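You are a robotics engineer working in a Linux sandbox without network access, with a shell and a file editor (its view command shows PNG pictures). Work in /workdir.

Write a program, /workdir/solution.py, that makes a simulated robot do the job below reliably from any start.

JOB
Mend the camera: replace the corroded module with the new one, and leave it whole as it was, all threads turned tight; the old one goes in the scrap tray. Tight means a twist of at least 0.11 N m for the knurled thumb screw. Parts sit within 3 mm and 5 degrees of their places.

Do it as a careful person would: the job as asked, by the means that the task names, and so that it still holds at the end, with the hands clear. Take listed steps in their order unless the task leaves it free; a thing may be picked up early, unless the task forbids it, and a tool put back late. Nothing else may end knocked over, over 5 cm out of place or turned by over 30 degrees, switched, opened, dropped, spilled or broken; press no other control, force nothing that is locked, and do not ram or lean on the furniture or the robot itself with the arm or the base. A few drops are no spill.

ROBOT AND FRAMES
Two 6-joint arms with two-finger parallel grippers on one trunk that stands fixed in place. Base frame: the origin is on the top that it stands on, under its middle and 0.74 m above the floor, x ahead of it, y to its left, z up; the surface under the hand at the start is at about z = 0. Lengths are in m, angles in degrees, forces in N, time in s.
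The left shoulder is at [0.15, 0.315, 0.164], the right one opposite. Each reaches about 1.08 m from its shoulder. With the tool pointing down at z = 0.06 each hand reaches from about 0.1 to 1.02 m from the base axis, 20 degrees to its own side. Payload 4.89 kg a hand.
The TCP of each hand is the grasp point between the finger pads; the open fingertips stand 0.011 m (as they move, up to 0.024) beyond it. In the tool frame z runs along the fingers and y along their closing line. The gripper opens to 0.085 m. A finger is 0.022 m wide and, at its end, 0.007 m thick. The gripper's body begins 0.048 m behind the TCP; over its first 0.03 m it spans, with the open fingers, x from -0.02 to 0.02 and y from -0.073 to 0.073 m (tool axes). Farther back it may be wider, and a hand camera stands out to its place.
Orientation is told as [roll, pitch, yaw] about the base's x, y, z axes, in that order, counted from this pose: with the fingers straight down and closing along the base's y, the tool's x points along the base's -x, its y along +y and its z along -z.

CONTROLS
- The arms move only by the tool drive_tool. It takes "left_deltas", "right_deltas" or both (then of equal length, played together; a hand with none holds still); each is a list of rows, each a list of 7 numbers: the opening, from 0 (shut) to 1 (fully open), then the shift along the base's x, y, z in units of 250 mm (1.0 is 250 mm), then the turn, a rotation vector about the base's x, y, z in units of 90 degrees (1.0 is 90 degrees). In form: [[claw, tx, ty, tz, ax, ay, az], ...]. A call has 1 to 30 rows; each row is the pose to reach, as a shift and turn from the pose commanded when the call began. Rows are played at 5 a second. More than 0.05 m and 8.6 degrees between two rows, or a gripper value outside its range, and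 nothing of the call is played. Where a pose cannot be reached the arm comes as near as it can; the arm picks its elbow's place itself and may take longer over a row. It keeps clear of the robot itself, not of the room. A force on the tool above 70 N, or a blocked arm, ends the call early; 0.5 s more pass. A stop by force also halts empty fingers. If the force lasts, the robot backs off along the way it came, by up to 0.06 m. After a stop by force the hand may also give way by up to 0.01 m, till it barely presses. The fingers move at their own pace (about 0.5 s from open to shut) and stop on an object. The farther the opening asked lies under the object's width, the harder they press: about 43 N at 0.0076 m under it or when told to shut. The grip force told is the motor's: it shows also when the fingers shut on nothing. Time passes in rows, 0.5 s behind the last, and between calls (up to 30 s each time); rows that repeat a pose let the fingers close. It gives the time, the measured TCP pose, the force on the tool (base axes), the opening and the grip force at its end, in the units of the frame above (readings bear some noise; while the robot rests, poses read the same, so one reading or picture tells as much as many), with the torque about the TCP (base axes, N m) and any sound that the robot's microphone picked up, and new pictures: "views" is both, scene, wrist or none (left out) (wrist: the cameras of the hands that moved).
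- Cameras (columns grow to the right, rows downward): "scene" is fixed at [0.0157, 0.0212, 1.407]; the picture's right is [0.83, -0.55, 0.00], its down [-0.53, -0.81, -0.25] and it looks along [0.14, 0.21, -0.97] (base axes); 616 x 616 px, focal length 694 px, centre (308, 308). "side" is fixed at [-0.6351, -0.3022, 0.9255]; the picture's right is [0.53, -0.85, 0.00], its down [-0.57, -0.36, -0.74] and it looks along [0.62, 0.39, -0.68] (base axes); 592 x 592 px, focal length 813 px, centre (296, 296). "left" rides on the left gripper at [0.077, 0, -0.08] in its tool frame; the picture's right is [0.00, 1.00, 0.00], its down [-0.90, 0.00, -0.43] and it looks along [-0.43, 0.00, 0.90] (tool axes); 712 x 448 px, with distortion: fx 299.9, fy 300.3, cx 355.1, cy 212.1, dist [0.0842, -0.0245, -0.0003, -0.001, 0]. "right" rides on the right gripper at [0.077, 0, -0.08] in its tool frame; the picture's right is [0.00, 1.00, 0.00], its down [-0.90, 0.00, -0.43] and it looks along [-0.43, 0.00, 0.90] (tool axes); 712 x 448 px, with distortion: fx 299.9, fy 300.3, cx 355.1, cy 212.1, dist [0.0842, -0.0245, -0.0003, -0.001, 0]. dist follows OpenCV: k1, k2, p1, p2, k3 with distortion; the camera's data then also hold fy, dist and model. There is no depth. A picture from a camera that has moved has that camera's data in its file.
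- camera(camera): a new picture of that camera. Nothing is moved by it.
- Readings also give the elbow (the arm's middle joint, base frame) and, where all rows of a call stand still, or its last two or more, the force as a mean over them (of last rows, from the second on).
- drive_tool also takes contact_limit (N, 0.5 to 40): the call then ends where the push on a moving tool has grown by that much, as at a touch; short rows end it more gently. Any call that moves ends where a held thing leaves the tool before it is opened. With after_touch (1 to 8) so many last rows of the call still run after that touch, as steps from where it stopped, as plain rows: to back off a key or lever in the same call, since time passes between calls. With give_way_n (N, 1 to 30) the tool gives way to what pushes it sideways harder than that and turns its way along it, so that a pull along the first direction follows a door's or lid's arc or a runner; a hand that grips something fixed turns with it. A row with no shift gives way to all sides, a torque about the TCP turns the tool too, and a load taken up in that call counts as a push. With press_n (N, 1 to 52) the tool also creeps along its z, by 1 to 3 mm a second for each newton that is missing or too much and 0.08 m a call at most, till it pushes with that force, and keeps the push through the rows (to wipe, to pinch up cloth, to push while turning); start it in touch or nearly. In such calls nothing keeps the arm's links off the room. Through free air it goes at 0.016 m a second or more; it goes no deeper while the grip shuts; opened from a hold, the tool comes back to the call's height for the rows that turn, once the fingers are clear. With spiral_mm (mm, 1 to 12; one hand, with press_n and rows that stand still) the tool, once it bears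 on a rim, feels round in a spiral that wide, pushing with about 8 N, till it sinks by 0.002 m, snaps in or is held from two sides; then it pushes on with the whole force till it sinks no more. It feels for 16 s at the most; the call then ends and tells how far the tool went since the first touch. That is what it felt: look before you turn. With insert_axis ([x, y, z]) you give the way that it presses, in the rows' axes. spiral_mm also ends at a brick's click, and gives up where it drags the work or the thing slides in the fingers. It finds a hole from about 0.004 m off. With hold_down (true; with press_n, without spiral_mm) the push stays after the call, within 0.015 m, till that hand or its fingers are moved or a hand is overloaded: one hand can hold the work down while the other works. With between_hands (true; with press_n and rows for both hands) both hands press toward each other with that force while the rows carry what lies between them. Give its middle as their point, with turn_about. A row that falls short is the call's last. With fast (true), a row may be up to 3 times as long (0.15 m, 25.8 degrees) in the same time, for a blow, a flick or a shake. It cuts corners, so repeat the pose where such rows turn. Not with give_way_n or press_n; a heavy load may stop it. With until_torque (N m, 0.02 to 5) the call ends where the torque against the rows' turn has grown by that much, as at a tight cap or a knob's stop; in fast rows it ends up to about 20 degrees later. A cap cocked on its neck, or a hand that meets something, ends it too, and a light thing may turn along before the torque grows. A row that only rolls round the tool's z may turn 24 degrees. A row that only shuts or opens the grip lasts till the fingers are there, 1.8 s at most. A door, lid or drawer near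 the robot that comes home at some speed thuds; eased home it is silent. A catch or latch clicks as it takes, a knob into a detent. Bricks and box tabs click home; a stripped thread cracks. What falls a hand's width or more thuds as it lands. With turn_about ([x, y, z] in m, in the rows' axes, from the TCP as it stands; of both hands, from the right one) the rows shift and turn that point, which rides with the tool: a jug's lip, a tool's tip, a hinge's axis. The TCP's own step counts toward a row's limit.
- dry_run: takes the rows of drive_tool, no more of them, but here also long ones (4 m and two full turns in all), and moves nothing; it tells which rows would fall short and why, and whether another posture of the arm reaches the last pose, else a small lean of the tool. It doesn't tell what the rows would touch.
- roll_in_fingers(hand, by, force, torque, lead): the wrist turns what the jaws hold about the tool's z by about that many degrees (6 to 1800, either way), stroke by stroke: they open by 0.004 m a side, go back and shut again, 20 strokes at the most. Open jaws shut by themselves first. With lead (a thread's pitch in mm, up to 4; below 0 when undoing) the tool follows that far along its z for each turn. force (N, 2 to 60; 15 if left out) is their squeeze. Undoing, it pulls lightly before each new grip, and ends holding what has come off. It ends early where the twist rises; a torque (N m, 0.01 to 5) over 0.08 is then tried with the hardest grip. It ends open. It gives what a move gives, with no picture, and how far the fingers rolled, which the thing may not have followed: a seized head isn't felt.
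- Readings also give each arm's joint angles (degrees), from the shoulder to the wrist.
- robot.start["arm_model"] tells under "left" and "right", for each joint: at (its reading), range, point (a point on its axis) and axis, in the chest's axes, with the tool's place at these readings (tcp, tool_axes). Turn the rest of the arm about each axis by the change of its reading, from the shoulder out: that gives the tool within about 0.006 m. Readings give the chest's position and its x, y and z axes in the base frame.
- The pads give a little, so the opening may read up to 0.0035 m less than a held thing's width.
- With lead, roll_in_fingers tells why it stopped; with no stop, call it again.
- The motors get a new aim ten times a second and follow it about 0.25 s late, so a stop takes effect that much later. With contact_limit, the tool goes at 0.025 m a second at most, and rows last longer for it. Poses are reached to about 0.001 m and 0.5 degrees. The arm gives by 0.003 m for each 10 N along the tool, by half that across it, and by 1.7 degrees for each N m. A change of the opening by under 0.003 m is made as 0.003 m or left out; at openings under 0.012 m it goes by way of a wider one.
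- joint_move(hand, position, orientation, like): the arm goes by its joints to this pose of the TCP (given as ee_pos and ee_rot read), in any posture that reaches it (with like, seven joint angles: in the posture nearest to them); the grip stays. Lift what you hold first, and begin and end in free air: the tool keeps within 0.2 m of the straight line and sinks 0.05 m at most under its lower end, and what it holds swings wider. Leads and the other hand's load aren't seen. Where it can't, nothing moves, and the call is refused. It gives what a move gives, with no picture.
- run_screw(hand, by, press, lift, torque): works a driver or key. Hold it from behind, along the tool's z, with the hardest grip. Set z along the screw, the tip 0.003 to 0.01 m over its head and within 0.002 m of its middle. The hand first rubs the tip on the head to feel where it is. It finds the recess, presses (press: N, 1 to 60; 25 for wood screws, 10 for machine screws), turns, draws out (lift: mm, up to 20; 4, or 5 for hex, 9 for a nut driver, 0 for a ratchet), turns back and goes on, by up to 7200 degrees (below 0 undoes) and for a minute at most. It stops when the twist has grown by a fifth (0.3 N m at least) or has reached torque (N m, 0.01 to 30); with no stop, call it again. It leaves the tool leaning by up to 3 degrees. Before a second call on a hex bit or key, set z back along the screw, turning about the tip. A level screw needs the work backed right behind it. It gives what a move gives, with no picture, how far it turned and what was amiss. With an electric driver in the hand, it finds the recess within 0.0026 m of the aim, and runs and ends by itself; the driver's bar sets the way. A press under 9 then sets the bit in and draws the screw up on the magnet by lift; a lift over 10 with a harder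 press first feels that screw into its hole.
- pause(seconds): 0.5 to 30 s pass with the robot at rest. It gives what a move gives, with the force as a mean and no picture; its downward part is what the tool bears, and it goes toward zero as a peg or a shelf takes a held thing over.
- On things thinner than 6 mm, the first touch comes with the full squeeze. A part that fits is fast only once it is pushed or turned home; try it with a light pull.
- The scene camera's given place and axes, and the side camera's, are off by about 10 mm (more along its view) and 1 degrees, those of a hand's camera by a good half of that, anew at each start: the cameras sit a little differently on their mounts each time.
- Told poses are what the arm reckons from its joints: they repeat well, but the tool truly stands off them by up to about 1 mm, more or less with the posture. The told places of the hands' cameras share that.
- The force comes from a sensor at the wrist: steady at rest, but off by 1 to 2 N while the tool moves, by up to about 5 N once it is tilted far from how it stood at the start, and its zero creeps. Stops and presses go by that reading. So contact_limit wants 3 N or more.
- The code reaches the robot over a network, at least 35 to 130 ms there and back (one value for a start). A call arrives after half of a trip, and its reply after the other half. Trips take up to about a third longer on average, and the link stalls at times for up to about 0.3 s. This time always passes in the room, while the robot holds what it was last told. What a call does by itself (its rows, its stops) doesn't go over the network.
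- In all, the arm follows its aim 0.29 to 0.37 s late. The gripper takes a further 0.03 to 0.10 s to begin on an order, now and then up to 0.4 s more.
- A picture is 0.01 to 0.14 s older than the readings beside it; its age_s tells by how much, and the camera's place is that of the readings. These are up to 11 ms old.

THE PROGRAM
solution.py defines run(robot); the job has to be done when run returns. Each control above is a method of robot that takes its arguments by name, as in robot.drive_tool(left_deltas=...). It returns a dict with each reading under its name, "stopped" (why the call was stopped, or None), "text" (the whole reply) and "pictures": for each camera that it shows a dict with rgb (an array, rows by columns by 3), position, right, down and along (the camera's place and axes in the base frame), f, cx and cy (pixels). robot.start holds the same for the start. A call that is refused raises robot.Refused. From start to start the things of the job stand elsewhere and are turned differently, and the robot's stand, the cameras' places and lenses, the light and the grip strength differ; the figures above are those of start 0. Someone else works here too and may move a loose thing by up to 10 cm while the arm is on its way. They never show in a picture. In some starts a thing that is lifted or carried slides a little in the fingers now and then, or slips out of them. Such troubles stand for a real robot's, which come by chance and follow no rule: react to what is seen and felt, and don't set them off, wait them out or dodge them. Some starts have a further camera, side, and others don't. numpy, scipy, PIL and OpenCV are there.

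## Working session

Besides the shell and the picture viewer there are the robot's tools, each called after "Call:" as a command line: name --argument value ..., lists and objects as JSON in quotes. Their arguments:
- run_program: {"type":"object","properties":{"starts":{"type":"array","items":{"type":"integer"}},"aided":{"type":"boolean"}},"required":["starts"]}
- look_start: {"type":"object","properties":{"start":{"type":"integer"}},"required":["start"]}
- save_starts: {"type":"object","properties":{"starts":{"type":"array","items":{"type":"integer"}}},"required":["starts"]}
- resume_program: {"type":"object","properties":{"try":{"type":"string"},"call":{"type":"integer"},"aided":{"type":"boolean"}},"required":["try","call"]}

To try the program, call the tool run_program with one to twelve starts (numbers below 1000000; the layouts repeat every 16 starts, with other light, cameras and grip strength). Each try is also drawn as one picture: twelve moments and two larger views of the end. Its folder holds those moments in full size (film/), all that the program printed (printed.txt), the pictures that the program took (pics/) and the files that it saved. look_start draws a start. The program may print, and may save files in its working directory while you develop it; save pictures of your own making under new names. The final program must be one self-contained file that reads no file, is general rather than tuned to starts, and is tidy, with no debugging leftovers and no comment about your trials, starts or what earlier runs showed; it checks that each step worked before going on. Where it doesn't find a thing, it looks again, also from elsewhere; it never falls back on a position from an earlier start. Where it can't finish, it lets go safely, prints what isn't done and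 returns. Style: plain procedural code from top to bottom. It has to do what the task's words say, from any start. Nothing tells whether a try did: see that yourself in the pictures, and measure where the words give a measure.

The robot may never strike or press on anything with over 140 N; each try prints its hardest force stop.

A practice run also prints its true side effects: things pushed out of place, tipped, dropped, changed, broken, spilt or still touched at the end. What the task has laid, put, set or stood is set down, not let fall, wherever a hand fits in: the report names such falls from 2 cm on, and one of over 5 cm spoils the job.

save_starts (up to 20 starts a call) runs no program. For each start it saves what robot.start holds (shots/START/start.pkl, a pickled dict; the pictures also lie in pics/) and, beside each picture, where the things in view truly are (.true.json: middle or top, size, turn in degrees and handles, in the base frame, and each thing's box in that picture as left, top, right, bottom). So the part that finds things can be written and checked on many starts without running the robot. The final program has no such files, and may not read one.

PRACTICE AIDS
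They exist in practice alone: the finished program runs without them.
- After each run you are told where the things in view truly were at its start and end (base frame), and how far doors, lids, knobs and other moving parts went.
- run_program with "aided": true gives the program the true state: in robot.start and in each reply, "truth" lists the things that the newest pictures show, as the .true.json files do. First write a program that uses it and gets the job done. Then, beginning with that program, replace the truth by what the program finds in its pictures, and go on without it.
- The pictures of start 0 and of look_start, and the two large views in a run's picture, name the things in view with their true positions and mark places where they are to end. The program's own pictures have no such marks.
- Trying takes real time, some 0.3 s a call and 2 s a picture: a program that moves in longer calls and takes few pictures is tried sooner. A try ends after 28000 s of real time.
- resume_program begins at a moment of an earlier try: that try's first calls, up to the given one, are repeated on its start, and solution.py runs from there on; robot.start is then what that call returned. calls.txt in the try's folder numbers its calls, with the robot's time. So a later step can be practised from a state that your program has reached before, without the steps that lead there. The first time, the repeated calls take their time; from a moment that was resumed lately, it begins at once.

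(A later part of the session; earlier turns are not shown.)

```bash
cd /workdir; sed -n 1,480p dev/p3.py
```

```text
# ---------------------------------------------------------------- moving

STILL, HIGH = (0, 0, 0), 0.41


def play(steps, **options):
    """Drive the working hand by steps (opening, shift, turn). True if it went all the way."""
    hand = S.hand
    rows = [[float(x) for x in (width / OPEN, *np.divide(shift, 0.25), *np.divide(turn, 90))]
            for width, shift, turn in steps]
    S.reply = S.robot.drive_tool(**{hand + '_deltas': rows}, **options)
    whole = not S.reply['stopped'] and 'out of reach' not in S.reply['text']
    S.caution = min(S.caution + 0.004 * ('would meet' in S.reply['text']), 0.008)
    S.width[hand], S.snapped = steps[-1][0], S.snapped or 'snap' in S.reply['text']
    _, shift, turn = steps[-1]
    if whole:
        S.aim[hand] = nudged(S.aim[hand], shift, turn)
    elif "on the row's line" in S.reply['text'] and norm(shift) > 0:
        share = np.clip((measured(hand) - S.aim[hand])[:3, 3] @ shift / norm(shift) ** 2, 0, 1)
        S.aim[hand] = nudged(S.aim[hand], share * shift, share * turn)
    else:
        S.aim[hand] = measured(hand)
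    if S.held and opening() < S.held.width - 0.004:
        name, S.last_seen[S.held.name] = S.held.name, held_pose()
        S.held = None
        raise Trouble('the %s slipped out of the fingers' % name)
    return whole


def opening():
    return S.reply[S.hand + '_gripper_width']


def held_pose():
    return measured(S.hand) @ S.held.in_tool


def force():
    return np.array(S.reply[S.hand + '_force'])


def set_fingers(width):
    play([(width, STILL, STILL)] * 3)


def follow(poses, width=None, **options):
    """Drive through these poses, one to a row."""
    width = S.width[S.hand] if width is None else width
    poses = list(poses) + [poses[-1]]
    while poses:
        steps = []
        while poses and len(steps) < 30 and (not steps or norm(steps[-1][2]) < 110):
            steps.append((width, *difference(S.aim[S.hand], poses.pop(0))))
        if not play(steps, **options):
            return False
    return True


def straight(T, step=0.02, **options):
    start = S.aim[S.hand]
    shift, turn = difference(start, T)
    count = int(max(norm(shift) / step, norm(turn) / 6)) + 1
    return follow([nudged(start, shift * k / count, turn * k / count) for k in range(1, count + 1)], **options)


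def shift_by(shift, step=0.02, **options):
    return straight(nudged(S.aim[S.hand], shift), step, **options)


def resync():
    """Take out half of what the hand, hanging free, stands off from its aim."""
    shift, turn = difference(S.aim[S.hand], measured(S.hand))
    S.aim[S.hand] = nudged(S.aim[S.hand], shift / 2, turn / 2)


def go(T, width=None):
    """Bring the working hand to T by a clear way."""
    hand = S.hand
    width = S.width[hand] if width is None else width
    end = inverse(hand, T)
    if end is None:
        raise Trouble('a pose is out of the reach of the %s arm' % hand)
    resync()
    load = carried(S.held.name, S.held.in_tool) if S.held else ()
    stops = route(hand, joints_now(hand), end, S.held.width if S.held else max(width, opening()), load)
    S.trail[hand] += stops
    for start, stop in zip(stops, stops[1:]):
        way, poses = [forward(hand, joints)[0] for joints in between(hand, start, stop)], [S.aim[hand]]
        for this, ahead in zip(way, way[1:] + [None]):
            if ahead is None or not close(poses[-1], ahead, 0.036, 7):
                poses.append(this)
        if not follow(poses[1:], width):
            raise Trouble('the %s arm was held up on its way' % hand)
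        resync()


def take_over(hand):
    """Make this the working hand; the other one gets out of its way."""
    if hand != S.hand:
        go(forward(S.hand, S.parked[S.hand])[0])
        S.hand = hand
    if hand not in S.mount:
        survey_board()
    move_board(S.boards[hand])


def perch(hand, heading):
    return pose(S.base[hand] * (1, 1, 0) + apply(pose(yaw=heading), (0.35, 0, HIGH)), heading) @ FINGERS_DOWN


def plan_parking(hand):
    """A pose high up in which this arm leaves the board to the other one."""
    column = balls_along(S.things['board'][:3, 3], S.things['board'][:3, 3] + 0.6 * UP, 0.05)
    options = []
    for T in [measured(hand)] + [perch(hand, heading) for heading in range(0, 360, 20)]:
        joints = inverse(hand, T)
        if joints is not None:
            room = np.minimum([apart(balls, column) for balls in arm_balls(hand, joints, OPEN)[2:]], 0.2)
            cost = -20 * (room.min() + room[-1]) - 3 * min(norm(T[:3, 3] - S.base[other(hand)]), 1.1)
            options.append((cost, [(T, OPEN, ())], joints))
    joints = choose(options, hands=[hand])[1]
    return joints_now(hand) if joints is None else joints


# ---------------------------------------------------------------- looking

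def turned(T, span=360, step=20):
    return [pose(yaw=turn) @ T for turn in range(0, span, step)]


RESTS = {
    **{name: turned(pose((0, 0, 0.015), pitch=90)) + turned(pose((0, 0, 0.021)), 180) for name in MODULES},
    **{name: turned(pose((0, 0, 0.008), pitch=90)) + [pose((0, 0, 0.015), pitch=180)] for name in SCREWS},
    'shroud': [np.eye(4)] + turned(pose((0, 0, 0.025), pitch=90)), 'ring': [np.eye(4)],
    'cover': turned(np.eye(4), 180), 'tray': turned(np.eye(4), 180)}
FIXED = ('table', 'wall', 'board', 'holders', 'unseen')
SURE = 0.55


def photo(camera=None):
    camera = camera or S.hand
    return view_of(S.robot.camera(camera=camera)['pictures'][camera], camera)


def look_at(point, distance, yaw=None, unlike=()):
    """A picture of this point, from another side than those pictures. None if no hand can get there.

    With a yaw, it is taken by the working hand from about that side.
    """
    sight_line = [balls_along((0.077, 0, -0.08), (0.012, 0, distance - 0.05), 0.008)]
    options = []
    for turn in range(0, 360, 15):
        for pitch, roll in ((0, 0), (20, 0), (-20, 0), (0, 20), (0, -20), (40, 0), (-40, 0)):
            T = backed(pose(point, turn, pitch, roll) @ FINGERS_DOWN, distance)
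            cost = (abs(pitch) + abs(roll)) / 40 + (0 if yaw is None else abs(wrapped(turn - yaw)) / 25)
            cost += sum(max(3 - 14 * norm(apply(T, sight_line[0][0, :3]) - view.told[:3, 3]), 0) for view in unlike)
            options.append((cost, [(T, OPEN, sight_line)], T))
    hand, T, _ = choose(options, ('cover', 'shroud', 'tray'), [S.hand] + [other(S.hand)] * (yaw is None), 30)
    if T is None:
        return None
    if hand != S.hand:
        take_over(hand)
    go(T, OPEN)
    return photo()


def move_board(T):
    """Put the board at T, with all that belongs to it."""
    change = T @ inv(S.things['board'])
    for name in [name for name in S.things if name in FIXED or seated(name)]:
        S.things[name] = change @ S.things[name]


def assembly():
    """The names and the solids of the board and of the parts that sit on it."""
    names = ['board'] + [name for name in SEATS if seated(name)]
    return names, [s for name in names for s in placed(MODELS[name], inv(S.things['board']) @ S.things[name])]


def survey_board():
    """Measure the board and how the working hand's camera sits, from high up and then from nearby."""
    views = []
    for distance, yaws in ((0.34, (0, 120, 240)), (0.15, (270, 180, 90, 0))):
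        for k, yaw in enumerate(yaws):
            point = apply(S.things['board'], (0.06 if k % 2 else -0.06, 0, 0.02))
            views.append(look_at(point, distance, yaw_of(S.things['board']) + yaw))
        views = [view for view in views if view is not None]
        names, solids = assembly()
        backs, guesses = [], []
        for view in views:
            back = backdrop(view, names)
            _, T = climb([back], solids, S.things['board'], UPRIGHT, 0.004 if S.hand in S.mount else 0.016, 6)
            if likeness(back, solids, T) > SURE:
                backs.append(back)
                guesses.append(T)
        T, share = refine(backs, solids, S.things['board'], FLAT, guesses) if len(backs) > 1 else (None, 0)
        if share < 0.4:
            S.mount.pop(S.hand, None)
            raise Trouble('the camera on its board could not be made out')
        move_board(T)
        if 'unseen' in S.things:
            survey_table(views)
    S.boards[S.hand] = S.things['board']
    for view in views:
        update_map(backdrop(view))


def facing(views, T):
    """T or T turned end for end, whichever suits the two holders beside the board."""
    backs = [backdrop(view, ('holders',)) for view in views]
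    return max((T, T @ pose(yaw=180)), key=lambda T: sum(gain(back, MODELS['holders'], T) for back in backs))


def survey_table(views):
    """Find the leaflet behind the board, the tray and the new module, as far as these pictures show them."""
    move_board(facing(views, S.things['board']))
    backs, solids = [backdrop(view, ('leaflet',)) for view in views], MODELS['leaflet']
    starts = [S.things['board'] @ pose((x, y, 0), turn)
              for x in (-0.15, 0, 0.15) for y in (0.25, 0.35) for turn in (-20, 0, 20)]
    best, T = max((climb(backs, solids, T, FLAT, 0.04, 5) for T in starts), key=lambda result: result[0])
    beside = [T @ pose(apply(pose(yaw=turn), (0.02, 0, 0))) for turn in range(0, 360, 90)]
    if best > 5000 and all(sum(gain(back, solids, T) for back in backs) < best - 300 for T in beside):
        S.things['leaflet'] = T
        del S.things['unseen']
    for name in ('tray', 'new module'):
        found = [entry for view in views for entry in sightings(name, backdrop(view, (name,)), SURE)]
        if found:
            S.things[name] = max(found, key=lambda entry: entry[0])[1]


def board_guesses():
    """Where the board may be: by the pictures of the start, then by looking round with each hand."""
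    solids = MODELS['board'] + placed(MODELS['cover'], pose((0, 0, SEATS['cover'])))
    for attempt in range(9):
        S.things = {'stand': np.eye(4)}
        if attempt == 0:
            views = S.first_views
        else:
            S.hand = list(SIDES)[attempt % 2]
            heading = -SIDES[S.hand] * 40 * (attempt // 2)
            go(perch(S.hand, heading), OPEN)
            views = [photo(), photo('scene')]
        found = [entry for view in views for entry in detect(backdrop(view), solids, turned(np.eye(4), 180, 30))]
        if found and max(entry[0] for entry in found) > SURE:
            yield facing(views, max(found, key=lambda entry: entry[0])[1])


def find_bench():
    for hand in SIDES:
        S.hand = hand
        shift_by(max(HIGH - S.aim[hand][2, 3], 0) * UP, 0.035)
        S.parked[hand] = joints_now(hand)
    for T in board_guesses():
        S.things.update({name: T for name in FIXED})
        S.things.update({name: seat(name) for name in SEATS if name != 'new module'})
        S.hands = sorted(SIDES, key=lambda hand: norm(S.base[hand] - T[:3, 3]))
        S.hand, S.map_centre, S.map = S.hands[0], T[:3, 3], np.zeros(MAP_SIDE ** 2, int)
        try:
            survey_board()
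        except Trouble as trouble:
            print('Looking again:', trouble)
            continue
        near, far = S.hands
        S.parked[near] = joints_now(near)
        S.parked[far] = plan_parking(far)
        S.parked[near] = plan_parking(near)
        if np.abs(S.parked[far] - joints_now(far)).max() > 3:
            S.hand = far
            take_over(near)
        return
    raise Trouble('the camera was not found')


def fitted(name, back, T, step):
    """The likeness and the pose of a thing that is roughly at T."""
    free = FLAT[:2] if name in ROUND and abs(T[2, 2]) > 0.99 else FLAT
    _, T = climb([back], MODELS[name], T, free, step)
    T, _ = refine([back], MODELS[name], T, free)
    return likeness(back, MODELS[name], T), T


def sightings(name, back, least):
    """Where this picture shows the thing resting on the table, with at least that likeness, as (likeness, pose)."""
    room = surroundings(S.hand, (name, 'table', 'unseen'))
    found = [fitted(name, back, T, 0.002) for like, T in detect(back, MODELS[name], RESTS[name]) if like > least - 0.15]
    return [(like, T) for like, T in found
            if like > least and distances(room, np.array([[*T[:2, 3], 0.006, 0]])).min() > -0.003]


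def resting(name, T, place, turns):
    """Poses of the thing as it is at T, but level, standing on this place and turned by these angles."""
    upward = T[2, :3] * (np.abs(T[2, :3]) == np.abs(T[2, :3]).max())
    if name in ROUND:
        upward = T[2, :3] * ((0, 0, 1) if abs(T[2, 2]) > 0.7 else (1, 1, 0))
    tilt = np.cross(T[:3, :3] @ upward / norm(upward), UP)
    level = nudged(T, -T[:3, 3], np.degrees(np.arcsin(norm(tilt))) * tilt / max(norm(tilt), 1e-9))
    level[2, 3] -= corners_of(name, level)[:, 2].min()
    return [pose(place, turn) @ level for turn in turns]


def levelled(name, T):
    return resting(name, T, T[:3, 3] * (1, 1, 0), [0])[0]


def note(name, T):
    """Note that the thing is at T. Of the ways round that look alike, it is taken to have turned the least."""
    before = S.things.get(name, S.last_seen.get(name, T))
    step = 2 if name in ROUND else 90 if name in MODULES and before[:3, 2] @ T[:3, 2] > 0.97 else 180
    alike = [T @ pose(yaw=turn) for turn in range(0, 360, 15 if name in SCREWS else step)]
    S.things[name] = min(alike, key=lambda T: norm(difference(before, T)[1]))


def sight(name, view):
    """Note where this picture shows the thing: where it is expected, or else anywhere. True if it does."""
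    back = backdrop(view, (name,))
    like, T = fitted(name, back, S.things[name], 0.003)
    if like < SURE + 0.1 and name not in SCREWS:
        like, T = max([(like, T)] + sightings(name, back, SURE + 0.1), key=lambda entry: entry[0])
    if like < SURE:
        return False
    note(name, T)
    update_map(backdrop(view))
    return True


def lose(name):
    if name in S.things:
        S.last_seen[name] = S.things.pop(name)


def attitudes(name):
    """Ways in which a thing may have come to lie."""
    if name in ('cover', 'tray'):
        return turned(np.eye(4), 180, 15)
    if name in SCREWS:
        return turned(pose(pitch=90)) + [pose(pitch=180)]
    return [pose(yaw=turn, pitch=tilt) @ pose(yaw=spin) for tilt in (0, 30, 60, 90, 120)
            for turn in range(0, 360 if tilt else 1, 30) for spin in range(0, 1 if name in ROUND else 180, 45)]


def borne(name, T):
    """True if a thing at T would neither float nor stick in another one. The base has a well at its middle."""
    corners, room = corners_of(name, T), surroundings(S.hand, ('unseen',))
    gap = (distances(room, np.c_[corners, np.zeros(len(corners))]).min(1) + room.berths).min()
    if name in SCREWS:
        return -0.005 < gap < 0.005 or close(T, seat(name), 0.003, 181)
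    return -0.006 < gap < 0.014 or norm((T - seat('cover'))[:2, 3]) < 0.035 and 0.02 < T[2, 3] < 0.08


def right_way_round(name, backs, solids, T):
    """Tell the ends of a round part apart: the shroud's by their widths, the ring's by the lamps on its top."""
    ways = [judged(backs, solids, T @ pose(pitch=turn)) for turn in (0, 180)]
    if name == 'shroud':
        return max(ways, key=lambda entry: entry[0])
    lamps, vote = disc(None, 26, 0, 0, edge='rim').edge, 0
    for back in backs:
        to_camera = inv(eye(back.view)) @ T
        toward = inv(to_camera)[2, 3] / norm(to_camera[:3, 3])
        spots = pixels(back.view, apply(to_camera, lamps + 0.005 * np.sign(toward) * UP))
        columns, rows = np.clip(np.round(spots), 0, np.array(back.known.shape[::-1]) - 1).astype(int).T
        green = back.view.suits[COLOURS.index('green'), rows, columns].astype(float)
        vote += toward ** 3 * ((0.8 - green) * back.known[rows, columns]).mean()
    return ways[int(vote < 0)]


def locate(name, views, point):
    """How surely, and where, these pictures show a thing that lies anyhow near this point."""
    backs, free = [backdrop(view) for view in views], UPRIGHT if name in SCREWS else FREE
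    for back in backs if name not in SCREWS else ():
        back.usual[~back.known], back.known = 0.6, ~back.hidden
    middle = pose(middle_of(MODELS[name]))
    solids = placed(MODELS[name], inv(middle))
    found = [fit_freely(backs, solids, [nudged(T, place) for T in attitudes(name)], free)
             for place in gathered(backs, solids, point)]
    if name in SEATS and norm((seat(name)[:3, 3] - point)[:2]) < 0.1:
        home = seat(name) @ middle
        found += [judged(backs, solids, home, free), fit_freely(backs, solids, [home], free)]
    if name in ('shroud', 'ring'):
        found = [right_way_round(name, backs, solids, T) for _, T in found]
    found = [(sure, T @ inv(middle)) for sure, T in found]
    return max([(sure, T) for sure, T in found if borne(name, T)], key=lambda entry: entry[0], default=(0, None))


def examine(name, point):
    """Look at this place from three sides, and note how the thing lies there. True if it is there."""
    for _ in range(2):
        point, views = np.array([*point[:2], 0.03]), []
        for _ in range(3):
            views += filter(None, [look_at(point, 0.13, unlike=views)])
        sure, T = locate(name, views, point) if len(views) > 1 else (0, None)
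        if sure < SURE - 0.15 or norm((T[:3, 3] - point)[:2]) < 0.05:
            break
        point = T[:3, 3]
    if sure < SURE:
        return False
    rests, within = [levelled(name, T)], 0.004 if name in SCREWS else 0.0025
    if name in SEATS:
        turn = yaw_of(inv(seat(name)) @ T)
        rests.append(seat(name) @ pose(yaw=turn if name in ROUND else 180 * round(turn / 180)))
    note(name, next((rest for rest in rests if close(rest, T, within, 6 if name in MODULES else 2.5)), T))
    return True


def search(name):
    """Look for a thing: where it was last, where the scene camera suggests, then all over the table."""
    lose(name)
    last = S.last_seen.get(name, S.things['board'])[:3, 3] * (1, 1, 0)
    if name in S.last_seen and examine(name, last):
        return
    hints = [T[:3, 3] for _, T in sightings(name, backdrop(photo('scene')), SURE)]
    grid = [apply(S.things['board'], (x, y, 0))
            for x in np.arange(-0.48, 0.5, 0.16) for y in np.arange(-0.21, 0.4, 0.16)]
    for point in hints + sorted(grid, key=lambda point: norm(point - last)):
        view = look_at(point, 0.24)
        found = [] if view is None else sightings(name, backdrop(view), SURE - 0.2)
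        like, T = max(found, key=lambda entry: entry[0], default=(0, None))
        if found and examine(name, T[:3, 3]):
            return
        if like > SURE + 0.2 and name not in SCREWS:
            return note(name, T)
    raise Trouble('the %s was not found' % name)


def look_again(name):
    """Make sure of where a thing is, by a look from nearby."""
    before = S.things.get(name)
    view = None if before is None else look_at(before[:3, 3], 0.17)
    if before is None or (view is not None and not (sight(name, view) and close(before, S.things[name], 0.02, 30))):
        search(name)


# ---------------------------------------------------------------- the thumb screws

LOOSE, FIRM = HEAD + 0.011, HEAD - 0.009
OVER_HEAD, TIGHT = 0.0275, 0.17


def swing_round(point):
    """A hand that can turn a screw at this point, and the widest run of poses for it, anticlockwise."""
    for least in (11, 5):
        for hand in S.hands:
            room, runs, before = surroundings(hand, ('cover', *SCREWS)), [[]], None
            for yaw in range(0, 720, 12):
                T = pose(point, yaw) @ FINGERS_DOWN
                if crowding(room, hand, T, LOOSE) == np.inf:
                    runs.append([])
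                    continue
                wrist = inverse(hand, T)[5]
                if runs[-1] and abs(wrist - before) > 20:
                    runs.append([])
                runs[-1].append(T)
                before = wrist
            run = max(runs, key=len)
            if len(run) >= least:
                spare = max(len(run) - 25, 0)
                return hand, run[spare // 2:][:25]
    raise Trouble('a thumb screw is out of reach')


def reach_screw(name):
    """Put the open fingers round this screw's head. Gives the poses between which the hand may turn."""
    take_over(swing_round(seat(name)[:3, 3] + OVER_HEAD * UP)[0])
    hand, run = swing_round(seat(name)[:3, 3] + OVER_HEAD * UP)
    entry = choose([(0, [(backed(T, 0.055), LOOSE, ())], k) for k, T in enumerate(run)], hands=[hand])[1]
    if entry is None or hand != S.hand:
        raise Trouble('the %s is out of reach' % name)
    go(backed(run[entry], 0.055), LOOSE)
    if not (straight(backed(run[entry], 0.025)) and straight(run[entry], 0.004, contact_limit=8)):
        raise Trouble('the fingers do not fit round the %s' % name)
    return SimpleNamespace(name=name, first=run[0], span=12 * (len(run) - 1), at=12 * entry)


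def roll(screw, to, width, rise=0, **options):
    """Turn the hand about the screw to this angle within its run. True if it got there."""
    name, start, by = screw.name, S.aim[S.hand], to - screw.at
    undone = np.clip(S.undone[name] + by * (width == FIRM), 0, THREAD)
    shift = np.r_[screw.first[:2, 3], SEATS[name] + OVER_HEAD + PITCH * undone / 360 + rise] - start[:3, 3]
    count = int(abs(by) / 23.5) + 1
```

```bash
cd /workdir; sed -n 480,1111p dev/p3.py
```

```text
    count = int(abs(by) / 23.5) + 1
    steps = [(width, shift * k / count, UP * by * k / count) for k in (0, *range(count + 1))]
    whole = play(steps, **options)
    now = to if whole else screw.at + by / 2 + wrapped(yaw_of(S.aim[S.hand]) - yaw_of(start) - by / 2)
    if width == FIRM:
        if abs(opening() - HEAD) > 0.003:
            lose(name)
            raise Trouble('the fingers missed the %s' % name)
        S.undone[name] += now - screw.at
        S.things[name] = seat(name)
    screw.at = now
    return whole


def leave_screw():
    set_fingers(LOOSE)
    shift_by(0.055 * UP)


def feel_screw(screw):
    """Pinch the head from two sides, which tells more exactly than pictures where the board is."""
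    for at in (screw.at, 0 if screw.at > screw.span / 2 else screw.span):
        at = screw.at + np.clip(at - screw.at, -90, 90)
        if not (roll(screw, at, LOOSE) and roll(screw, at, FIRM)):
            raise Trouble('the hand is held up at a thumb screw')
        tool = measured(S.hand)
        screw.first = nudged(screw.first, tool[:3, 1] * (tool[:3, 1] @ (tool - screw.first)[:3, 3]) * (1, 1, 0))
    felt = S.felt[S.hand, screw.name] = screw.first[:3, 3] * (1, 1, 0)
    left, right = (S.felt.get((S.hand, name)) for name in SCREWS)
    board = S.things['board']
    if left is not None and right is not None:
        board = pose(yaw=np.degrees(np.arctan2(*(right - left)[1::-1])))
    S.boards[S.hand] = nudged(board, felt - apply(board, (SCREWS[screw.name], 0, 0)))
    move_board(S.boards[S.hand])


def undo_screw(name):
    """Turn a thumb screw off its thread, and leave it standing in its hole."""
    screw = reach_screw(name)
    if not S.undone[name]:
        feel_screw(screw)
    for extra in range(0, 1801, 360):
        while S.undone[name] < THREAD + extra:
            if not (roll(screw, 0, LOOSE) and roll(screw, screw.span, FIRM)):
                raise Trouble('the %s does not turn' % name)
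        low = S.aim[S.hand]
        free = shift_by(0.004 * UP, 0.001, contact_limit=6) and abs(opening() - HEAD) < 0.003
        straight(low)
        if free:
            S.undone[name] = THREAD
            return leave_screw()
    raise Trouble('the %s does not come off' % name)


def twist():
    return S.reply[S.hand + '_torque'][2]


def twist_home(screw):
    """Turn a screw on in small steps till it is tight. False if it turns easily."""
    roll(screw, min(screw.span, max(screw.at, 130)), LOOSE)
    idle = []
    for _ in range(3):
        set_fingers(LOOSE)
        idle.append(twist())
    readings = [0, 0]
    while screw.at > 5 and (len(readings) < 14 or np.mean(readings[-4:]) > 0.04):
        roll(screw, screw.at - (5 if readings[-1] < TIGHT - 0.04 else 2), FIRM)
        readings.append(twist() - np.mean(idle))
        if min(readings[-2:]) >= TIGHT:
            print('The %s is tightened to %.2f N m.' % (screw.name, readings[-1]))
            return True
    return False


def tighten_screw(name):
    if not seated(name):
        bring(name, 'seat')
    screw = reach_screw(name)
    for _ in range(60):
        if not roll(screw, screw.span, LOOSE):
            raise Trouble('the hand is held up at the %s' % name)
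        if not roll(screw, 0, FIRM, -0.0005, until_torque=0.07) and S.undone[name] < THREAD / 3 and twist_home(screw):
            S.undone[name] = 0
            return leave_screw()
        if S.undone[name] < -900:
            break
    S.undone[name] = THREAD
    S.things[name] = seat(name)
    raise Trouble('the %s does not take its thread' % name)


# ---------------------------------------------------------------- the parts

ROUND_GRIPS = {'cover': (0.058, 0.011), 'shroud': (0.050, 0.011), 'ring': (0.038, 0.002)}
CARRY, HOVER, GIVE = 0.082, 0.06, 0.0003
PECKS = np.array([STILL] + [apply(pose(yaw=turn), (0.0012 * k, 0, 0)) for k in (1, 2) for turn in range(0, 360, 60 // k)])


def grips(name):
    """Ways to hold a part: its lean from the part's axis, the tool in the part's frame, the width, a cost."""
    found = []

    def add(yaw, across, along, lean, width, cost, twist=0):
        frame = pose(yaw=yaw) @ pose((across, 0, along), pitch=lean) @ pose(yaw=twist)
        for side in (0, 180):
            tool = backed(frame @ pose(yaw=side) @ FINGERS_DOWN, fingertips(width))
            found.append(SimpleNamespace(yaw=yaw, lean=lean, tool=tool, width=width, cost=cost))

    if name in SCREWS:
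        for lean, across, along in ((35, 2.2, 4), (45, 1, 5.5), (55, -0.5, 6.7), (70, -3, 9), (90, -5, 9.5),
                                    (110, -3, 9), (135, 1, 12.5), (160, -2, 9.7), (180, 0, 12), (180, 4, 12)):
            for yaw in range(0, 360, 15):
                add(yaw, across / 1000, along / 1000, lean, HEAD, (lean > 55) + (across > 3) + (lean != 45) / 2)
        return found
    if name in ROUND_GRIPS:
        width, height = ROUND_GRIPS[name]
        for yaw in range(0, 360, 15):
            crosswise = 1.5 * abs(np.sin(np.radians(yaw))) * (name == 'cover')  # the camera would see little of it
            add(yaw, 0, height + 0.003 * (yaw >= 180), 0, width, 2 * (yaw >= 180) + crosswise)
            for lean in (20,) if name == 'cover' else (20, 45, 135):
                sine = np.sin(np.radians(lean))
                along = height + 0.011 * sine if lean < 90 else {'shroud': 0.004, 'ring': 0}[name]
                add(yaw, -0.007 * sine, along, lean, width, 3)
        return found
    for yaw in range(0, 360, 90):
        for lean in (0, 7, 14, 35, 40, 45, 50, 55, 65, 75, 90, 105, 120, 135):
            across = np.interp(lean, (0, 15, 30, 45, 60, 90, 135), (0, -4, -4, -5, -7, -9, -5)) / 1000
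            along = np.interp(lean, (0, 30, 45, 60, 90, 135), (-8, -4.5, -2.5, -1, -5, -6)) / 1000
            add(yaw, across, along, lean, 0.030, min(lean / 7, 1.5) if lean < 15 else 0.7 + abs(lean - 45) / 100)
        add(yaw, 0, -0.004, 0, 0.030, 3)
    for yaw in range(0, 360, 15):
        for lean in (30, 45, 60, 75, 90):
            sine = np.sin(np.radians(lean))
            add(yaw, -0.004 * sine, 0.0045 + 0.011 * sine, lean, 0.013, 1.4)
        add(yaw, -0.005, 0, 90, 0.042, 2.2, twist=90)
    return found


GRIPS = {name: grips(name) for name in SEATS}


def open_for(width):
    return width + (0.016 if width > 0.045 else 0.011)


def raised(name, T):
    """The part at T, lifted to where it is carried."""
    return nudged(T, max(CARRY - corners_of(name, T)[:, 2].min(), 0.01) * UP)


def lift_of(name, T):
    """The shift by which a part at T is lifted. It leads away from the foot of an arm that stands close by."""
    away = min(((T[:3, 3] - base) * (1, 1, 0) for base in S.base.values()), key=norm)
    return (raised(name, T) - T)[:3, 3] + away * max(0.155 / norm(away) - 1, 0) * (T[2, 3] < 0.03)


def steady(name, T):
    """True if a part at T sits in its seat, or rests flat on the table."""
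    return close(T, seat(name), 0.003, 181) and T[2, 2] > 0.999 or close(T, levelled(name, T), 0.001, 1)


def way_options(name, start, goals, to_seat):
    """Options for taking a part from start, from above, to one of the goals (cost, pose)."""
    options, lift = [], lift_of(name, start)
    goals = [(cost, goal, raised(name, goal)) for cost, goal in goals]
    for grip in GRIPS[name]:
        tool, cant = start @ grip.tool, abs((start @ grip.tool)[2, 1])
        if tool[2, 2] > -0.4 or cant > {HEAD: 0.14, 0.030: 0.6}.get(grip.width, 0.95):
            continue
        if to_seat and grip.lean > (55 if name in SCREWS else 15):
            continue
        cant += 3 * sum(close(tool, failed, 0.012, 20) for failed in S.bad_grips)
        wide, load = open_for(grip.width), carried(name, inv(grip.tool))
        taking = [(tool, wide, ()), (backed(tool, HOVER), wide, ()), (nudged(tool, lift), grip.width, load)]
        taking += [(nudged(tool, share * lift), grip.width, ()) for share in (0.2, 0.45) if lift[:2].any()]
        spin = pose(yaw=-grip.yaw if name in SCREWS else 0)
        for cost, goal, above in goals:
            end = goal @ spin @ grip.tool
            leaving = [(end, grip.width + 0.008, ()), (above @ spin @ grip.tool, grip.width, load),
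                       (backed(end, HOVER), grip.width + 0.008, ())]
            if to_seat and name in MODULES:
                leaving.append((nudged(end, -0.016 * UP), None, ()))
            low_camera = -2 * min(tool[2, 0], end[2, 0], 0) * (name in SCREWS)
            if end[2, 2] < -0.4:
                options.append((cost + grip.cost + cant + low_camera, taking + leaving, (grip, goal @ spin)))
    return options


def seat_goals(name):
    turns = [0] if name == 'cover' else range(0, 360, 15 if name in SCREWS else 30 if name in ROUND else 180)
    return [(0.5 * (turn > 0) * (name in ROUND_GRIPS), seat(name) @ pose(yaw=turn)) for turn in turns]


def tray_goals(start):
    """The old module set on the tray's floor the way it stands or lies now."""
    middle = S.things['tray'][:3, 3] + 0.004 * UP
    return [(0, T) for T in resting('old module', start, middle, range(0, 360, 30))]


def free_places(name, T, turns):
    """Goals (cost, pose) on bare table for a part that is now at T."""
    bare = cv2.distanceTransform((S.map > 0).reshape(MAP_SIDE, -1).astype(np.uint8), cv2.DIST_L2, 5) * MAP_CELL
    cells = np.arange(MAP_SIDE ** 2).reshape(MAP_SIDE, -1)[::4, ::4].ravel()
    points = map_points()[cells[bare.ravel()[cells] > 0.03]]
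    room = surroundings(S.hand, (name, 'table', 'unseen'))
    shunned = [(apply(S.things['board'], (x, 0, 0)), 0.11) for x in (-0.12, 0.12)]
    shunned += [(S.things[key][:3, 3], reach) for key, reach in (('new module', 0.2), ('tray', 0.15))
                if key in S.things and key != name and not seated(key)]
    shunned += [(S.base[hand] * (1, 1, 0), 0.26) for hand in SIDES] + [(place, 0.1) for place in S.bad_places]
    costs = 8 * norm(points - T[:3, 3], axis=1)
    for centre, reach in shunned:
        costs += 40 * np.maximum(reach - norm(points - centre, axis=1), 0)
    goals = []
    for shape in resting(name, T, STILL, turns):
        outline = corners_of(name, shape)[::5 if name in ROUND_GRIPS else 3] * (1, 1, 0)
        all_points = (points[:, None] + outline).reshape(-1, 3)
        index = np.clip(np.round((all_points - S.map_centre)[:, :2] / MAP_CELL).astype(int) + MAP_SIDE // 2, 0, MAP_SIDE - 1)
        spare = bare[index[:, 0], index[:, 1]].reshape(len(points), -1).min(1)
        total = costs + (60 * np.maximum(0.06 - spare, 0) if name in MODULES else 40 * np.maximum(0.03 - spare, 0))
        taken = []
        for k in np.argsort(total):
            balls = np.c_[points[k] + outline + 0.01 * UP, np.zeros(len(outline))]
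            if spare[k] > 0.012 and all(norm(points[k] - place) > 0.05 for place in taken) \
                    and distances(room, np.vstack([balls, [*points[k], 0]])).min() > 0.018:
                taken.append(points[k])
                goals.append((total[k], nudged(shape, points[k])))
                if len(taken) == 6:
                    break
    return sorted(goals, key=lambda goal: goal[0])


def stages(name, rest, goals, to_seat, hands):
    """Goals on the table, in this attitude, from which one of the hands can go on to one of these goals."""
    onward = ((cost + choose(way_options(name, stage, goals, to_seat), (name,), hands, 1)[2], stage)
              for cost, stage in free_places(name, rest, range(0, 360, 30)))
    return list(islice((stage for stage in onward if stage[0] < np.inf), 24))


def ways(name, where):
    """Ways to move a part on, the better first: the hands, their goals, and whether that is 'where' or a 'stage'.

    A part goes into its seat with the fingers pointing down, and onto the table upright. Where it can't from the
    way it lies, the goal is a stage from which it can, or failing that, one from which it can be stood up.
    A screw is held aslant, and lies on the table. One that stands on its head is set down so that it tips over.
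    """
    start = S.things[name]
    upright = pose(start[:3, 3], yaw_of(start))
    lying = start if start[2, 2] > -0.7 else start @ pose(pitch=90)
    if name in SCREWS:
        upright = lying = upright @ pose(pitch=-90)
    if name in SCREWS and start[2, 2] < -0.7:
        yield S.hands, [(cost, nudged(goal @ pose(pitch=-30), 0.009 * UP))
                        for cost, goal in free_places(name, lying, range(0, 360, 30))], 'stage'
    if where == 'seat':
        for hand in S.hands:
            if steady(name, start):
                yield [hand], seat_goals(name), where
            last_stages = stages(name, upright, seat_goals(name), True, [hand])
            yield [hand], last_stages, 'stage'
            first_stages = stages(name, lying, last_stages, False, [hand])
            yield [hand], first_stages, 'stage'
            beside_board = nudged(upright, (seat(name) - start)[:3, 3])
            yield [other(hand)], last_stages + stages(name, beside_board, seat_goals(name), True, [hand]), 'stage'
            yield [other(hand)], first_stages, 'stage'
        return
    turns = (0, 45, -45, 90, -90) if min(start[2, 2], upright[2, 2]) > 0.9 else range(0, 360, 30)
    goals = tray_goals(start) if where == 'tray' else free_places(name, upright, turns)
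    yield S.hands, goals, where
    yield S.hands, stages(name, upright if where == 'tray' else lying, goals, False, S.hands), 'stage'


def plan(name, where):
    """The hand, the grip, the goal and its kind for the next move of a part, or None."""
    for hands, goals, target in ways(name, where):
        hand, found, _ = choose(way_options(name, S.things[name], goals, target == 'seat'), (name,), hands)
        if found:
            return (hand, *found, target)
    return None


def rake_options(name):
    """Options for pinching a part anyhow, and for drawing it a little way along the table."""
    start, options = S.things[name], []
    for yaw in range(0, 360, 15):
        corners = corners_of(name, pose(yaw=-yaw) @ start)
        (x, y, z), (_, width, _) = (corners.min(0) + corners.max(0)) / 2, np.ptp(corners, axis=0)
        draw = apply(pose(yaw=yaw), (0.05, 0, 0.003))
        for lean, short, side in product((0, 25, 45, 60), (0, 0.005, 0.01), (0, 180)) if width < 0.07 else ():
            tips = (x + short - lean / 9000, y, max(corners[:, 2].min() + 0.003 + lean / 6000, z - 0.006))
            tool = backed(pose(yaw=yaw) @ pose(tips, pitch=lean) @ pose(yaw=side) @ FINGERS_DOWN, fingertips(width))
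            wide, load = open_for(width), carried(name, inv(tool) @ start)
            checks = [(tool, wide, ()), (backed(tool, HOVER), wide, ()), (nudged(tool, draw), wide, load),
                      (backed(nudged(tool, draw), HOVER), wide, ())]
            if not any(close(tool, failed, 0.012, 20) for failed in S.bad_grips):
                options.append((150 * short, checks, (tool, wide, draw)))
    return options


def rake(name):
    """Draw a part out of a corner in which no proper grip fits."""
    hand, found, _ = choose(rake_options(name), (name,))
    if found is None or seated(name) or not S.rakes_left:
        raise Trouble('there is no room to move the %s' % name)
    tool, wide, draw = found
    S.rakes_left -= 1
    S.bad_grips.append(tool)
    take_over(hand)
    go(backed(tool, HOVER), wide)
    lose(name)
    straight(tool, 0.004, contact_limit=6)
    set_fingers(0)
    shift_by(draw, 0.004, contact_limit=10)
    S.last_seen[name] = nudged(S.last_seen[name], (measured(hand) - tool)[:3, 3])
    set_fingers(wide)
    draw_back()


def pick(name, grip):
    """Take a part from the pose above it, and lift it."""
    start, from_seat = S.things[name], seated(name)
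    tool, plugged = start @ grip.tool, name in MODULES and from_seat
    lose(name)
    S.bad_grips.append(tool)
    straight(backed(tool, 0.022))
    if not straight(tool, 0.003, contact_limit=6) and not close(measured(S.hand), tool, 0.003, 3):
        raise Trouble('the fingers came down on something at the %s' % name)
    set_fingers(max(grip.width - 0.009, 0))
    if abs(opening() - grip.width) > 0.003:
        raise Trouble('the fingers missed the %s' % name)
    S.bad_grips.pop()
    in_tool = inv(measured(S.hand)) @ start
    in_tool[1, 3] = inv(grip.tool)[1, 3]
    if name in MODULES:
        in_tool[:3, :3] = grip.tool[:3, :3].T
    S.held = SimpleNamespace(name=name, width=opening(), in_tool=in_tool, from_seat=from_seat)
    if name in SCREWS and from_seat:
        S.undone[name] = THREAD - 360  # till it has proved to be free
    lift, limit = lift_of(name, start), {} if plugged else {'contact_limit': 12}
    if not shift_by((0.026 if plugged else 0.016) * lift / lift[2], 0.002, **limit) or force()[2] < -12:
        straight(tool, 0.004)
        S.held, S.things[name] = None, start
        raise Trouble('the %s is stuck' % name)
    if name in SCREWS:
        S.undone[name] = THREAD
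    if not straight(nudged(tool, lift)):
        raise Trouble('the hand was held up while lifting the %s' % name)


def check_hold(view, finely):
    """See how the held part sits in the fingers. Go by that if it has slid, or if it is wanted finely.

    A part that comes from its seat is known to sit true, and so shows how far the camera errs.
    """
    held = S.held
    if held.name not in ROUND_GRIPS:
        return
    back = backdrop(view, (held.name,))
    back.known = ~back.hidden
    back.view = SimpleNamespace(**{**vars(view), 'told': inv(measured(S.hand)) @ view.told})
    free = (0, 1, 2, 4, 5) if held.name == 'cover' else (0, 1, 2, 4)
    fits = [refine([back], MODELS[held.name], held.in_tool, free)]
    fits += [refine([back], MODELS[held.name], nudged(held.in_tool, (0, 0, out), (0, pitch, 0)), free, None, (12, 6, 3, 2))
             for out, pitch in ((0, 0), (0, 10), (0, -10), (-0.006, 0), (0.006, 0), (0.012, 0), (0.018, 0))]
    T, share = max(fits, key=lambda fit: fit[1] - 0.05 * (not close(fit[0], held.in_tool, 0.003, 4)))
    if share < 0.7:
        return
    if held.from_seat and close(T, held.in_tool, 0.003, 2.5):
        S.camera_errs[S.hand, held.name] = difference(T, held.in_tool)
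    T = nudged(T, *S.camera_errs.get((S.hand, held.name), (STILL, STILL)))
    T[1, 3] = held.in_tool[1, 3]
    if finely or not close(T, held.in_tool, 0.003, 4):
        held.in_tool = T


def carry_to(goals):
    """Carry the held part to above the best of these goals (cost, pose). Gives that goal."""
    held = S.held
    grip, load = inv(held.in_tool), carried(held.name, held.in_tool)
    options = [(cost, [(nudged(goal @ grip, 0.005 * UP), held.width + 0.008, ()),
                       (raised(held.name, goal) @ grip, held.width, load)], goal) for cost, goal in goals]
    goal = choose(options, hands=[S.hand])[1]
    if goal is None:
        raise Trouble('there is no room to put down the %s as it is held' % held.name)
    go(raised(held.name, goal) @ grip)
    return goal


def height_over(goal):
    return held_pose()[2, 3] - goal[2, 3]


def let_go():
    held, S.last_seen[S.held.name] = S.held, held_pose()
    S.held = None
    set_fingers(held.width + 0.008)


def draw_back():
    straight(backed(S.aim[S.hand], HOVER))


def lower(goal, free_above):
    """Lower the held part toward the goal till it bears on something. Gives its height over the goal."""
    if height_over(goal) < free_above or shift_by((free_above - height_over(goal)) * UP, 0.005, contact_limit=6):
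        shift_by(-(height_over(goal) + 0.008) * UP, 0.002, contact_limit=4)
    return height_over(goal)


def set_down(goal):
    """Lower the held part onto the table or into the tray, and let go."""
    name = S.held.name
    if lower(goal, 0.018) > 0.018:
        S.bad_places.append(goal[:3, 3])
        raise Trouble('something is in the way under the %s' % name)
    let_go()
    draw_back()
    T = nudged(goal, (S.last_seen[name] - goal)[:3, 3] * (1, 1, 0))
    S.things[name] = levelled(name, T) if name in SCREWS else T


def ease_in(goal, free_above, idle):
    """Lower the held part as far as it goes with a light push, giving way where it is pushed aside."""
    height = lower(goal, free_above)
    for _ in range(4):
        if height < 0.002:
            break
        aside = (force() - idle) * (1, 1, 0)
        shift_by(aside * min(GIVE, 0.001 / max(norm(aside), 0.1)) * (norm(aside) > 1.5))
        shift_by(-(height + 0.003) * UP, 0.002, contact_limit=8)
        before, height = height, height_over(goal)
        if before - height < 0.0007:
            break
    return height


def plug_in(goal, idle):
    """Push the held module down step by step, giving way sideways, and ease off. Gives its height over the goal."""
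    for _ in range(30):
        load, height = force() - idle, height_over(goal)
        if height < -0.002 or load[2] > (29 if S.snapped else 31 if height > 0.0048 else 45):
            break
        shift_by(load * (1, 1, 0) * GIVE / 3 - 0.0013 * UP)
    height = height_over(goal)
    shift_by(max((force() - idle)[2] - 4, 0) * GIVE * UP)
    return height


def is_fast(goal, idle):
    """Try the held module with a light pull."""
    for _ in range(8):
        pull = (idle - force())[2]
        if height_over(goal) > 0.0025:
            break
        if pull > 2.5:
            return True
        shift_by((min(pull + 15, 4) - pull) * GIVE * UP)
    return False


def press_cover():
    """Press the cover home with the open fingertips. True if they find it flat on the base."""
    for push in (8, 16):
        shift_by(-0.014 * UP, 0.001, contact_limit=push)
        if apply(measured(S.hand), (0, 0, fingertips(opening())))[2] < SEATS['cover'] + 0.008 + 0.002:
            return True
    return False


def put_in(goal):
    """Lower the held part into its seat, trying round about if it catches, and let go."""
    name, aim, idle = S.held.name, S.aim[S.hand], force()
    S.snapped, mouth = False, 0.007 if name in SCREWS else 0.002
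    for k, peck in enumerate(1.5 * PECKS[:7] if name in MODULES else PECKS):
        if k:
            shift_by(0.003 * UP)
            straight(nudged(aim, peck + (S.aim[S.hand] - aim)[2, 3] * UP))
        height = ease_in(goal, 0.1 if k else 0.022 if name in ('ring', *SCREWS) else 0.015, idle)
        if name in MODULES and height < 0.0075:
            height = plug_in(goal, idle)
        if height < mouth:
            break
    if height > mouth or (name in MODULES and not (S.snapped and is_fast(goal, idle))):
        if name in MODULES:  # its plug, which is hard to see, may stand crosswise
            S.held.in_tool = S.held.in_tool @ pose(yaw=90)
        raise Trouble('the %s does not go into its place' % name)
    let_go()
    if name == 'cover' and not press_cover():
        raise Trouble('the cover does not lie flat on the base')
    draw_back()
    S.things[name] = goal


def in_tray():
    """True if the old module lies in the tray."""
    corners = corners_of('old module', inv(S.things['tray']) @ S.things['old module'])
    return (np.abs(corners[:, :2]) < (0.066, 0.051)).all() and corners[:, 2].min() < 0.01


def shift_part(name, grip, goal, target):
    """Take the part from the pose above it, bring it to the goal, and see that it is there."""
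    pick(name, grip)
    if target == 'seat' and name == 'cover':
        check_hold(photo(), True)
    carry_to([(0, goal)])
    view, before = photo(), held_pose()
    check_hold(view, target == 'seat' and name in ROUND)
    if target == 'tray':
        if not sight('tray', view):
            lose('tray')
            raise Trouble('the tray is not where it was')
        if norm((S.things['tray'] - goal)[:2, 3]) > 0.01:
            goal = carry_to(tray_goals(goal))
    if not close(before, held_pose(), 0.0002, 0.2):
        carry_to([(0, goal)])
    (put_in if target == 'seat' else set_down)(goal)
    back = backdrop(photo(), (name,))
    back.known = ~back.hidden
    like, T = fitted(name, back, S.things[name], 0.002)
    if like < SURE - 0.1 or not close(T, S.things[name], 0.004 if target == 'seat' else 0.01, 15):
        lose(name)
        if not examine(name, T[:3, 3]):
            S.things[name] = S.last_seen[name]


def bring(name, where):
    """Bring a part to its 'seat', into the 'tray' or onto the 'table'."""
    for _ in range(8):
        if where == 'tray':
            look_again('tray')
        if not seated(name):
            look_again(name)
        if where == 'tray' and in_tray():
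            return
        if where == 'seat' and name in SCREWS and seated(name):
            return
        if name in SCREWS and seated(name) and S.undone[name] < THREAD:
            undo_screw(name)
        move = plan(name, where)
        if move is None:
            rake(name)
            continue
        hand, grip, goal, target = move
        known = hand in S.mount
        take_over(hand)
        if not known:
            continue
        start = S.things[name]
        go(backed(start @ grip.tool, HOVER), open_for(grip.width))
        if steady(name, start) and not seated(name):
            if not sight(name, photo()):
                lose(name)
            if name not in S.things or not close(start, S.things[name], 0.008, 10):
                continue
        shift_part(name, grip, goal, target)
        if target == where and (seated(name) if where == 'seat' else where == 'table' or in_tray()):
            return
    raise Trouble('the %s could not be brought to the %s' % (name, where))


def recover():
    """After a mishap: lay down what the hand holds, and lift the hand clear."""
    for _ in range(3):
        try:
            if S.held:
                name, T = S.held.name, held_pose()
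                shift_by((raised(name, T) - T)[2, 3] * UP)
                check_hold(photo(), False)
                rests = [T, S.last_seen[name]]
                if name in SCREWS:
                    rests = [pose(pitch=-90) @ pose(yaw=90 - np.degrees(np.arctan2(*S.held.in_tool[1, 1::-1])) + side)
                             for side in (0, 180)]
                goals = [goal for rest in rests
                         for goal in free_places(name, nudged(rest, (T - rest)[:3, 3]), range(0, 360, 30))]
                set_down(carry_to(goals))
        except Trouble as trouble:
            print('Mishap:', trouble)
    if S.held:
        name, S.last_seen[S.held.name], S.held = S.held.name, held_pose(), None
        shift_by(-(corners_of(name, S.last_seen[name])[:, 2].min() + 0.01) * UP, 0.004, contact_limit=4)
    set_fingers(min(max(opening() + 0.008, S.width[S.hand]), OPEN))
    shift_by(max(0.15 - S.aim[S.hand][2, 3], 0) * UP)


# ---------------------------------------------------------------- the job

def begin(robot):
    S.robot, S.reply, S.random = robot, robot.start, np.random.default_rng(0)
    chest = np.array(S.reply['chest axes']).T
    S.base = {hand: S.reply['chest position'] + chest @ S.reply['arm_model'][hand]['point'][0] for hand in SIDES}
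    S.aim = {hand: measured(hand) for hand in SIDES}
    S.width, S.trail = {hand: OPEN for hand in SIDES}, {hand: [] for hand in SIDES}
    S.things, S.last_seen, S.camera_errs, S.mount, S.parked = {'stand': np.eye(4)}, {}, {}, {}, {}
    S.hand, S.held, S.bad_places, S.caution, S.boards, S.felt = 'left', None, [], 0, {}, {}
    S.undone, S.bad_grips, S.snapped = {name: 0 for name in SCREWS}, [], False
    S.first_views = [view_of(picture, camera) for camera, picture in S.reply['pictures'].items()]


def attempt(action, *arguments):
    """Do a step, with a few more tries after a mishap."""
    S.caution, S.rakes_left, S.dead_ends = 0, 4, {hand: [] for hand in SIDES}
    for tries_left in range(7, -1, -1):
        try:
            return action(*arguments)
        except Trouble as trouble:
            print('Mishap:', trouble)
            recover()
            if not tries_left:
                raise


def job():
    steps = [('find the camera', find_bench)]
    steps += [('find the %s' % name, look_again, name) for name in ('new module', 'tray')]
    steps += [('take off the %s' % name, bring, name, 'table') for name in (*SCREWS, 'cover', 'shroud', 'ring')]
    steps += [('scrap the old module', bring, 'old module', 'tray')]
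    steps += [('fit the %s' % name, bring, name, 'seat') for name in ('new module', 'ring', 'shroud', 'cover', *SCREWS)]
    steps += [('tighten the %s' % name, tighten_screw, name) for name in reversed(SCREWS)]
    return steps


def run(robot):
    begin(robot)
    steps = job()
    while steps:
        try:
            attempt(*steps[0][1:])
        except (Trouble, robot.Refused) as trouble:
            print('Stopped: %s. Not done: %s.' % (trouble, '; '.join(step[0] for step in steps)))
            return
        print('Done:', steps.pop(0)[0])
    print('The camera is mended.')
```

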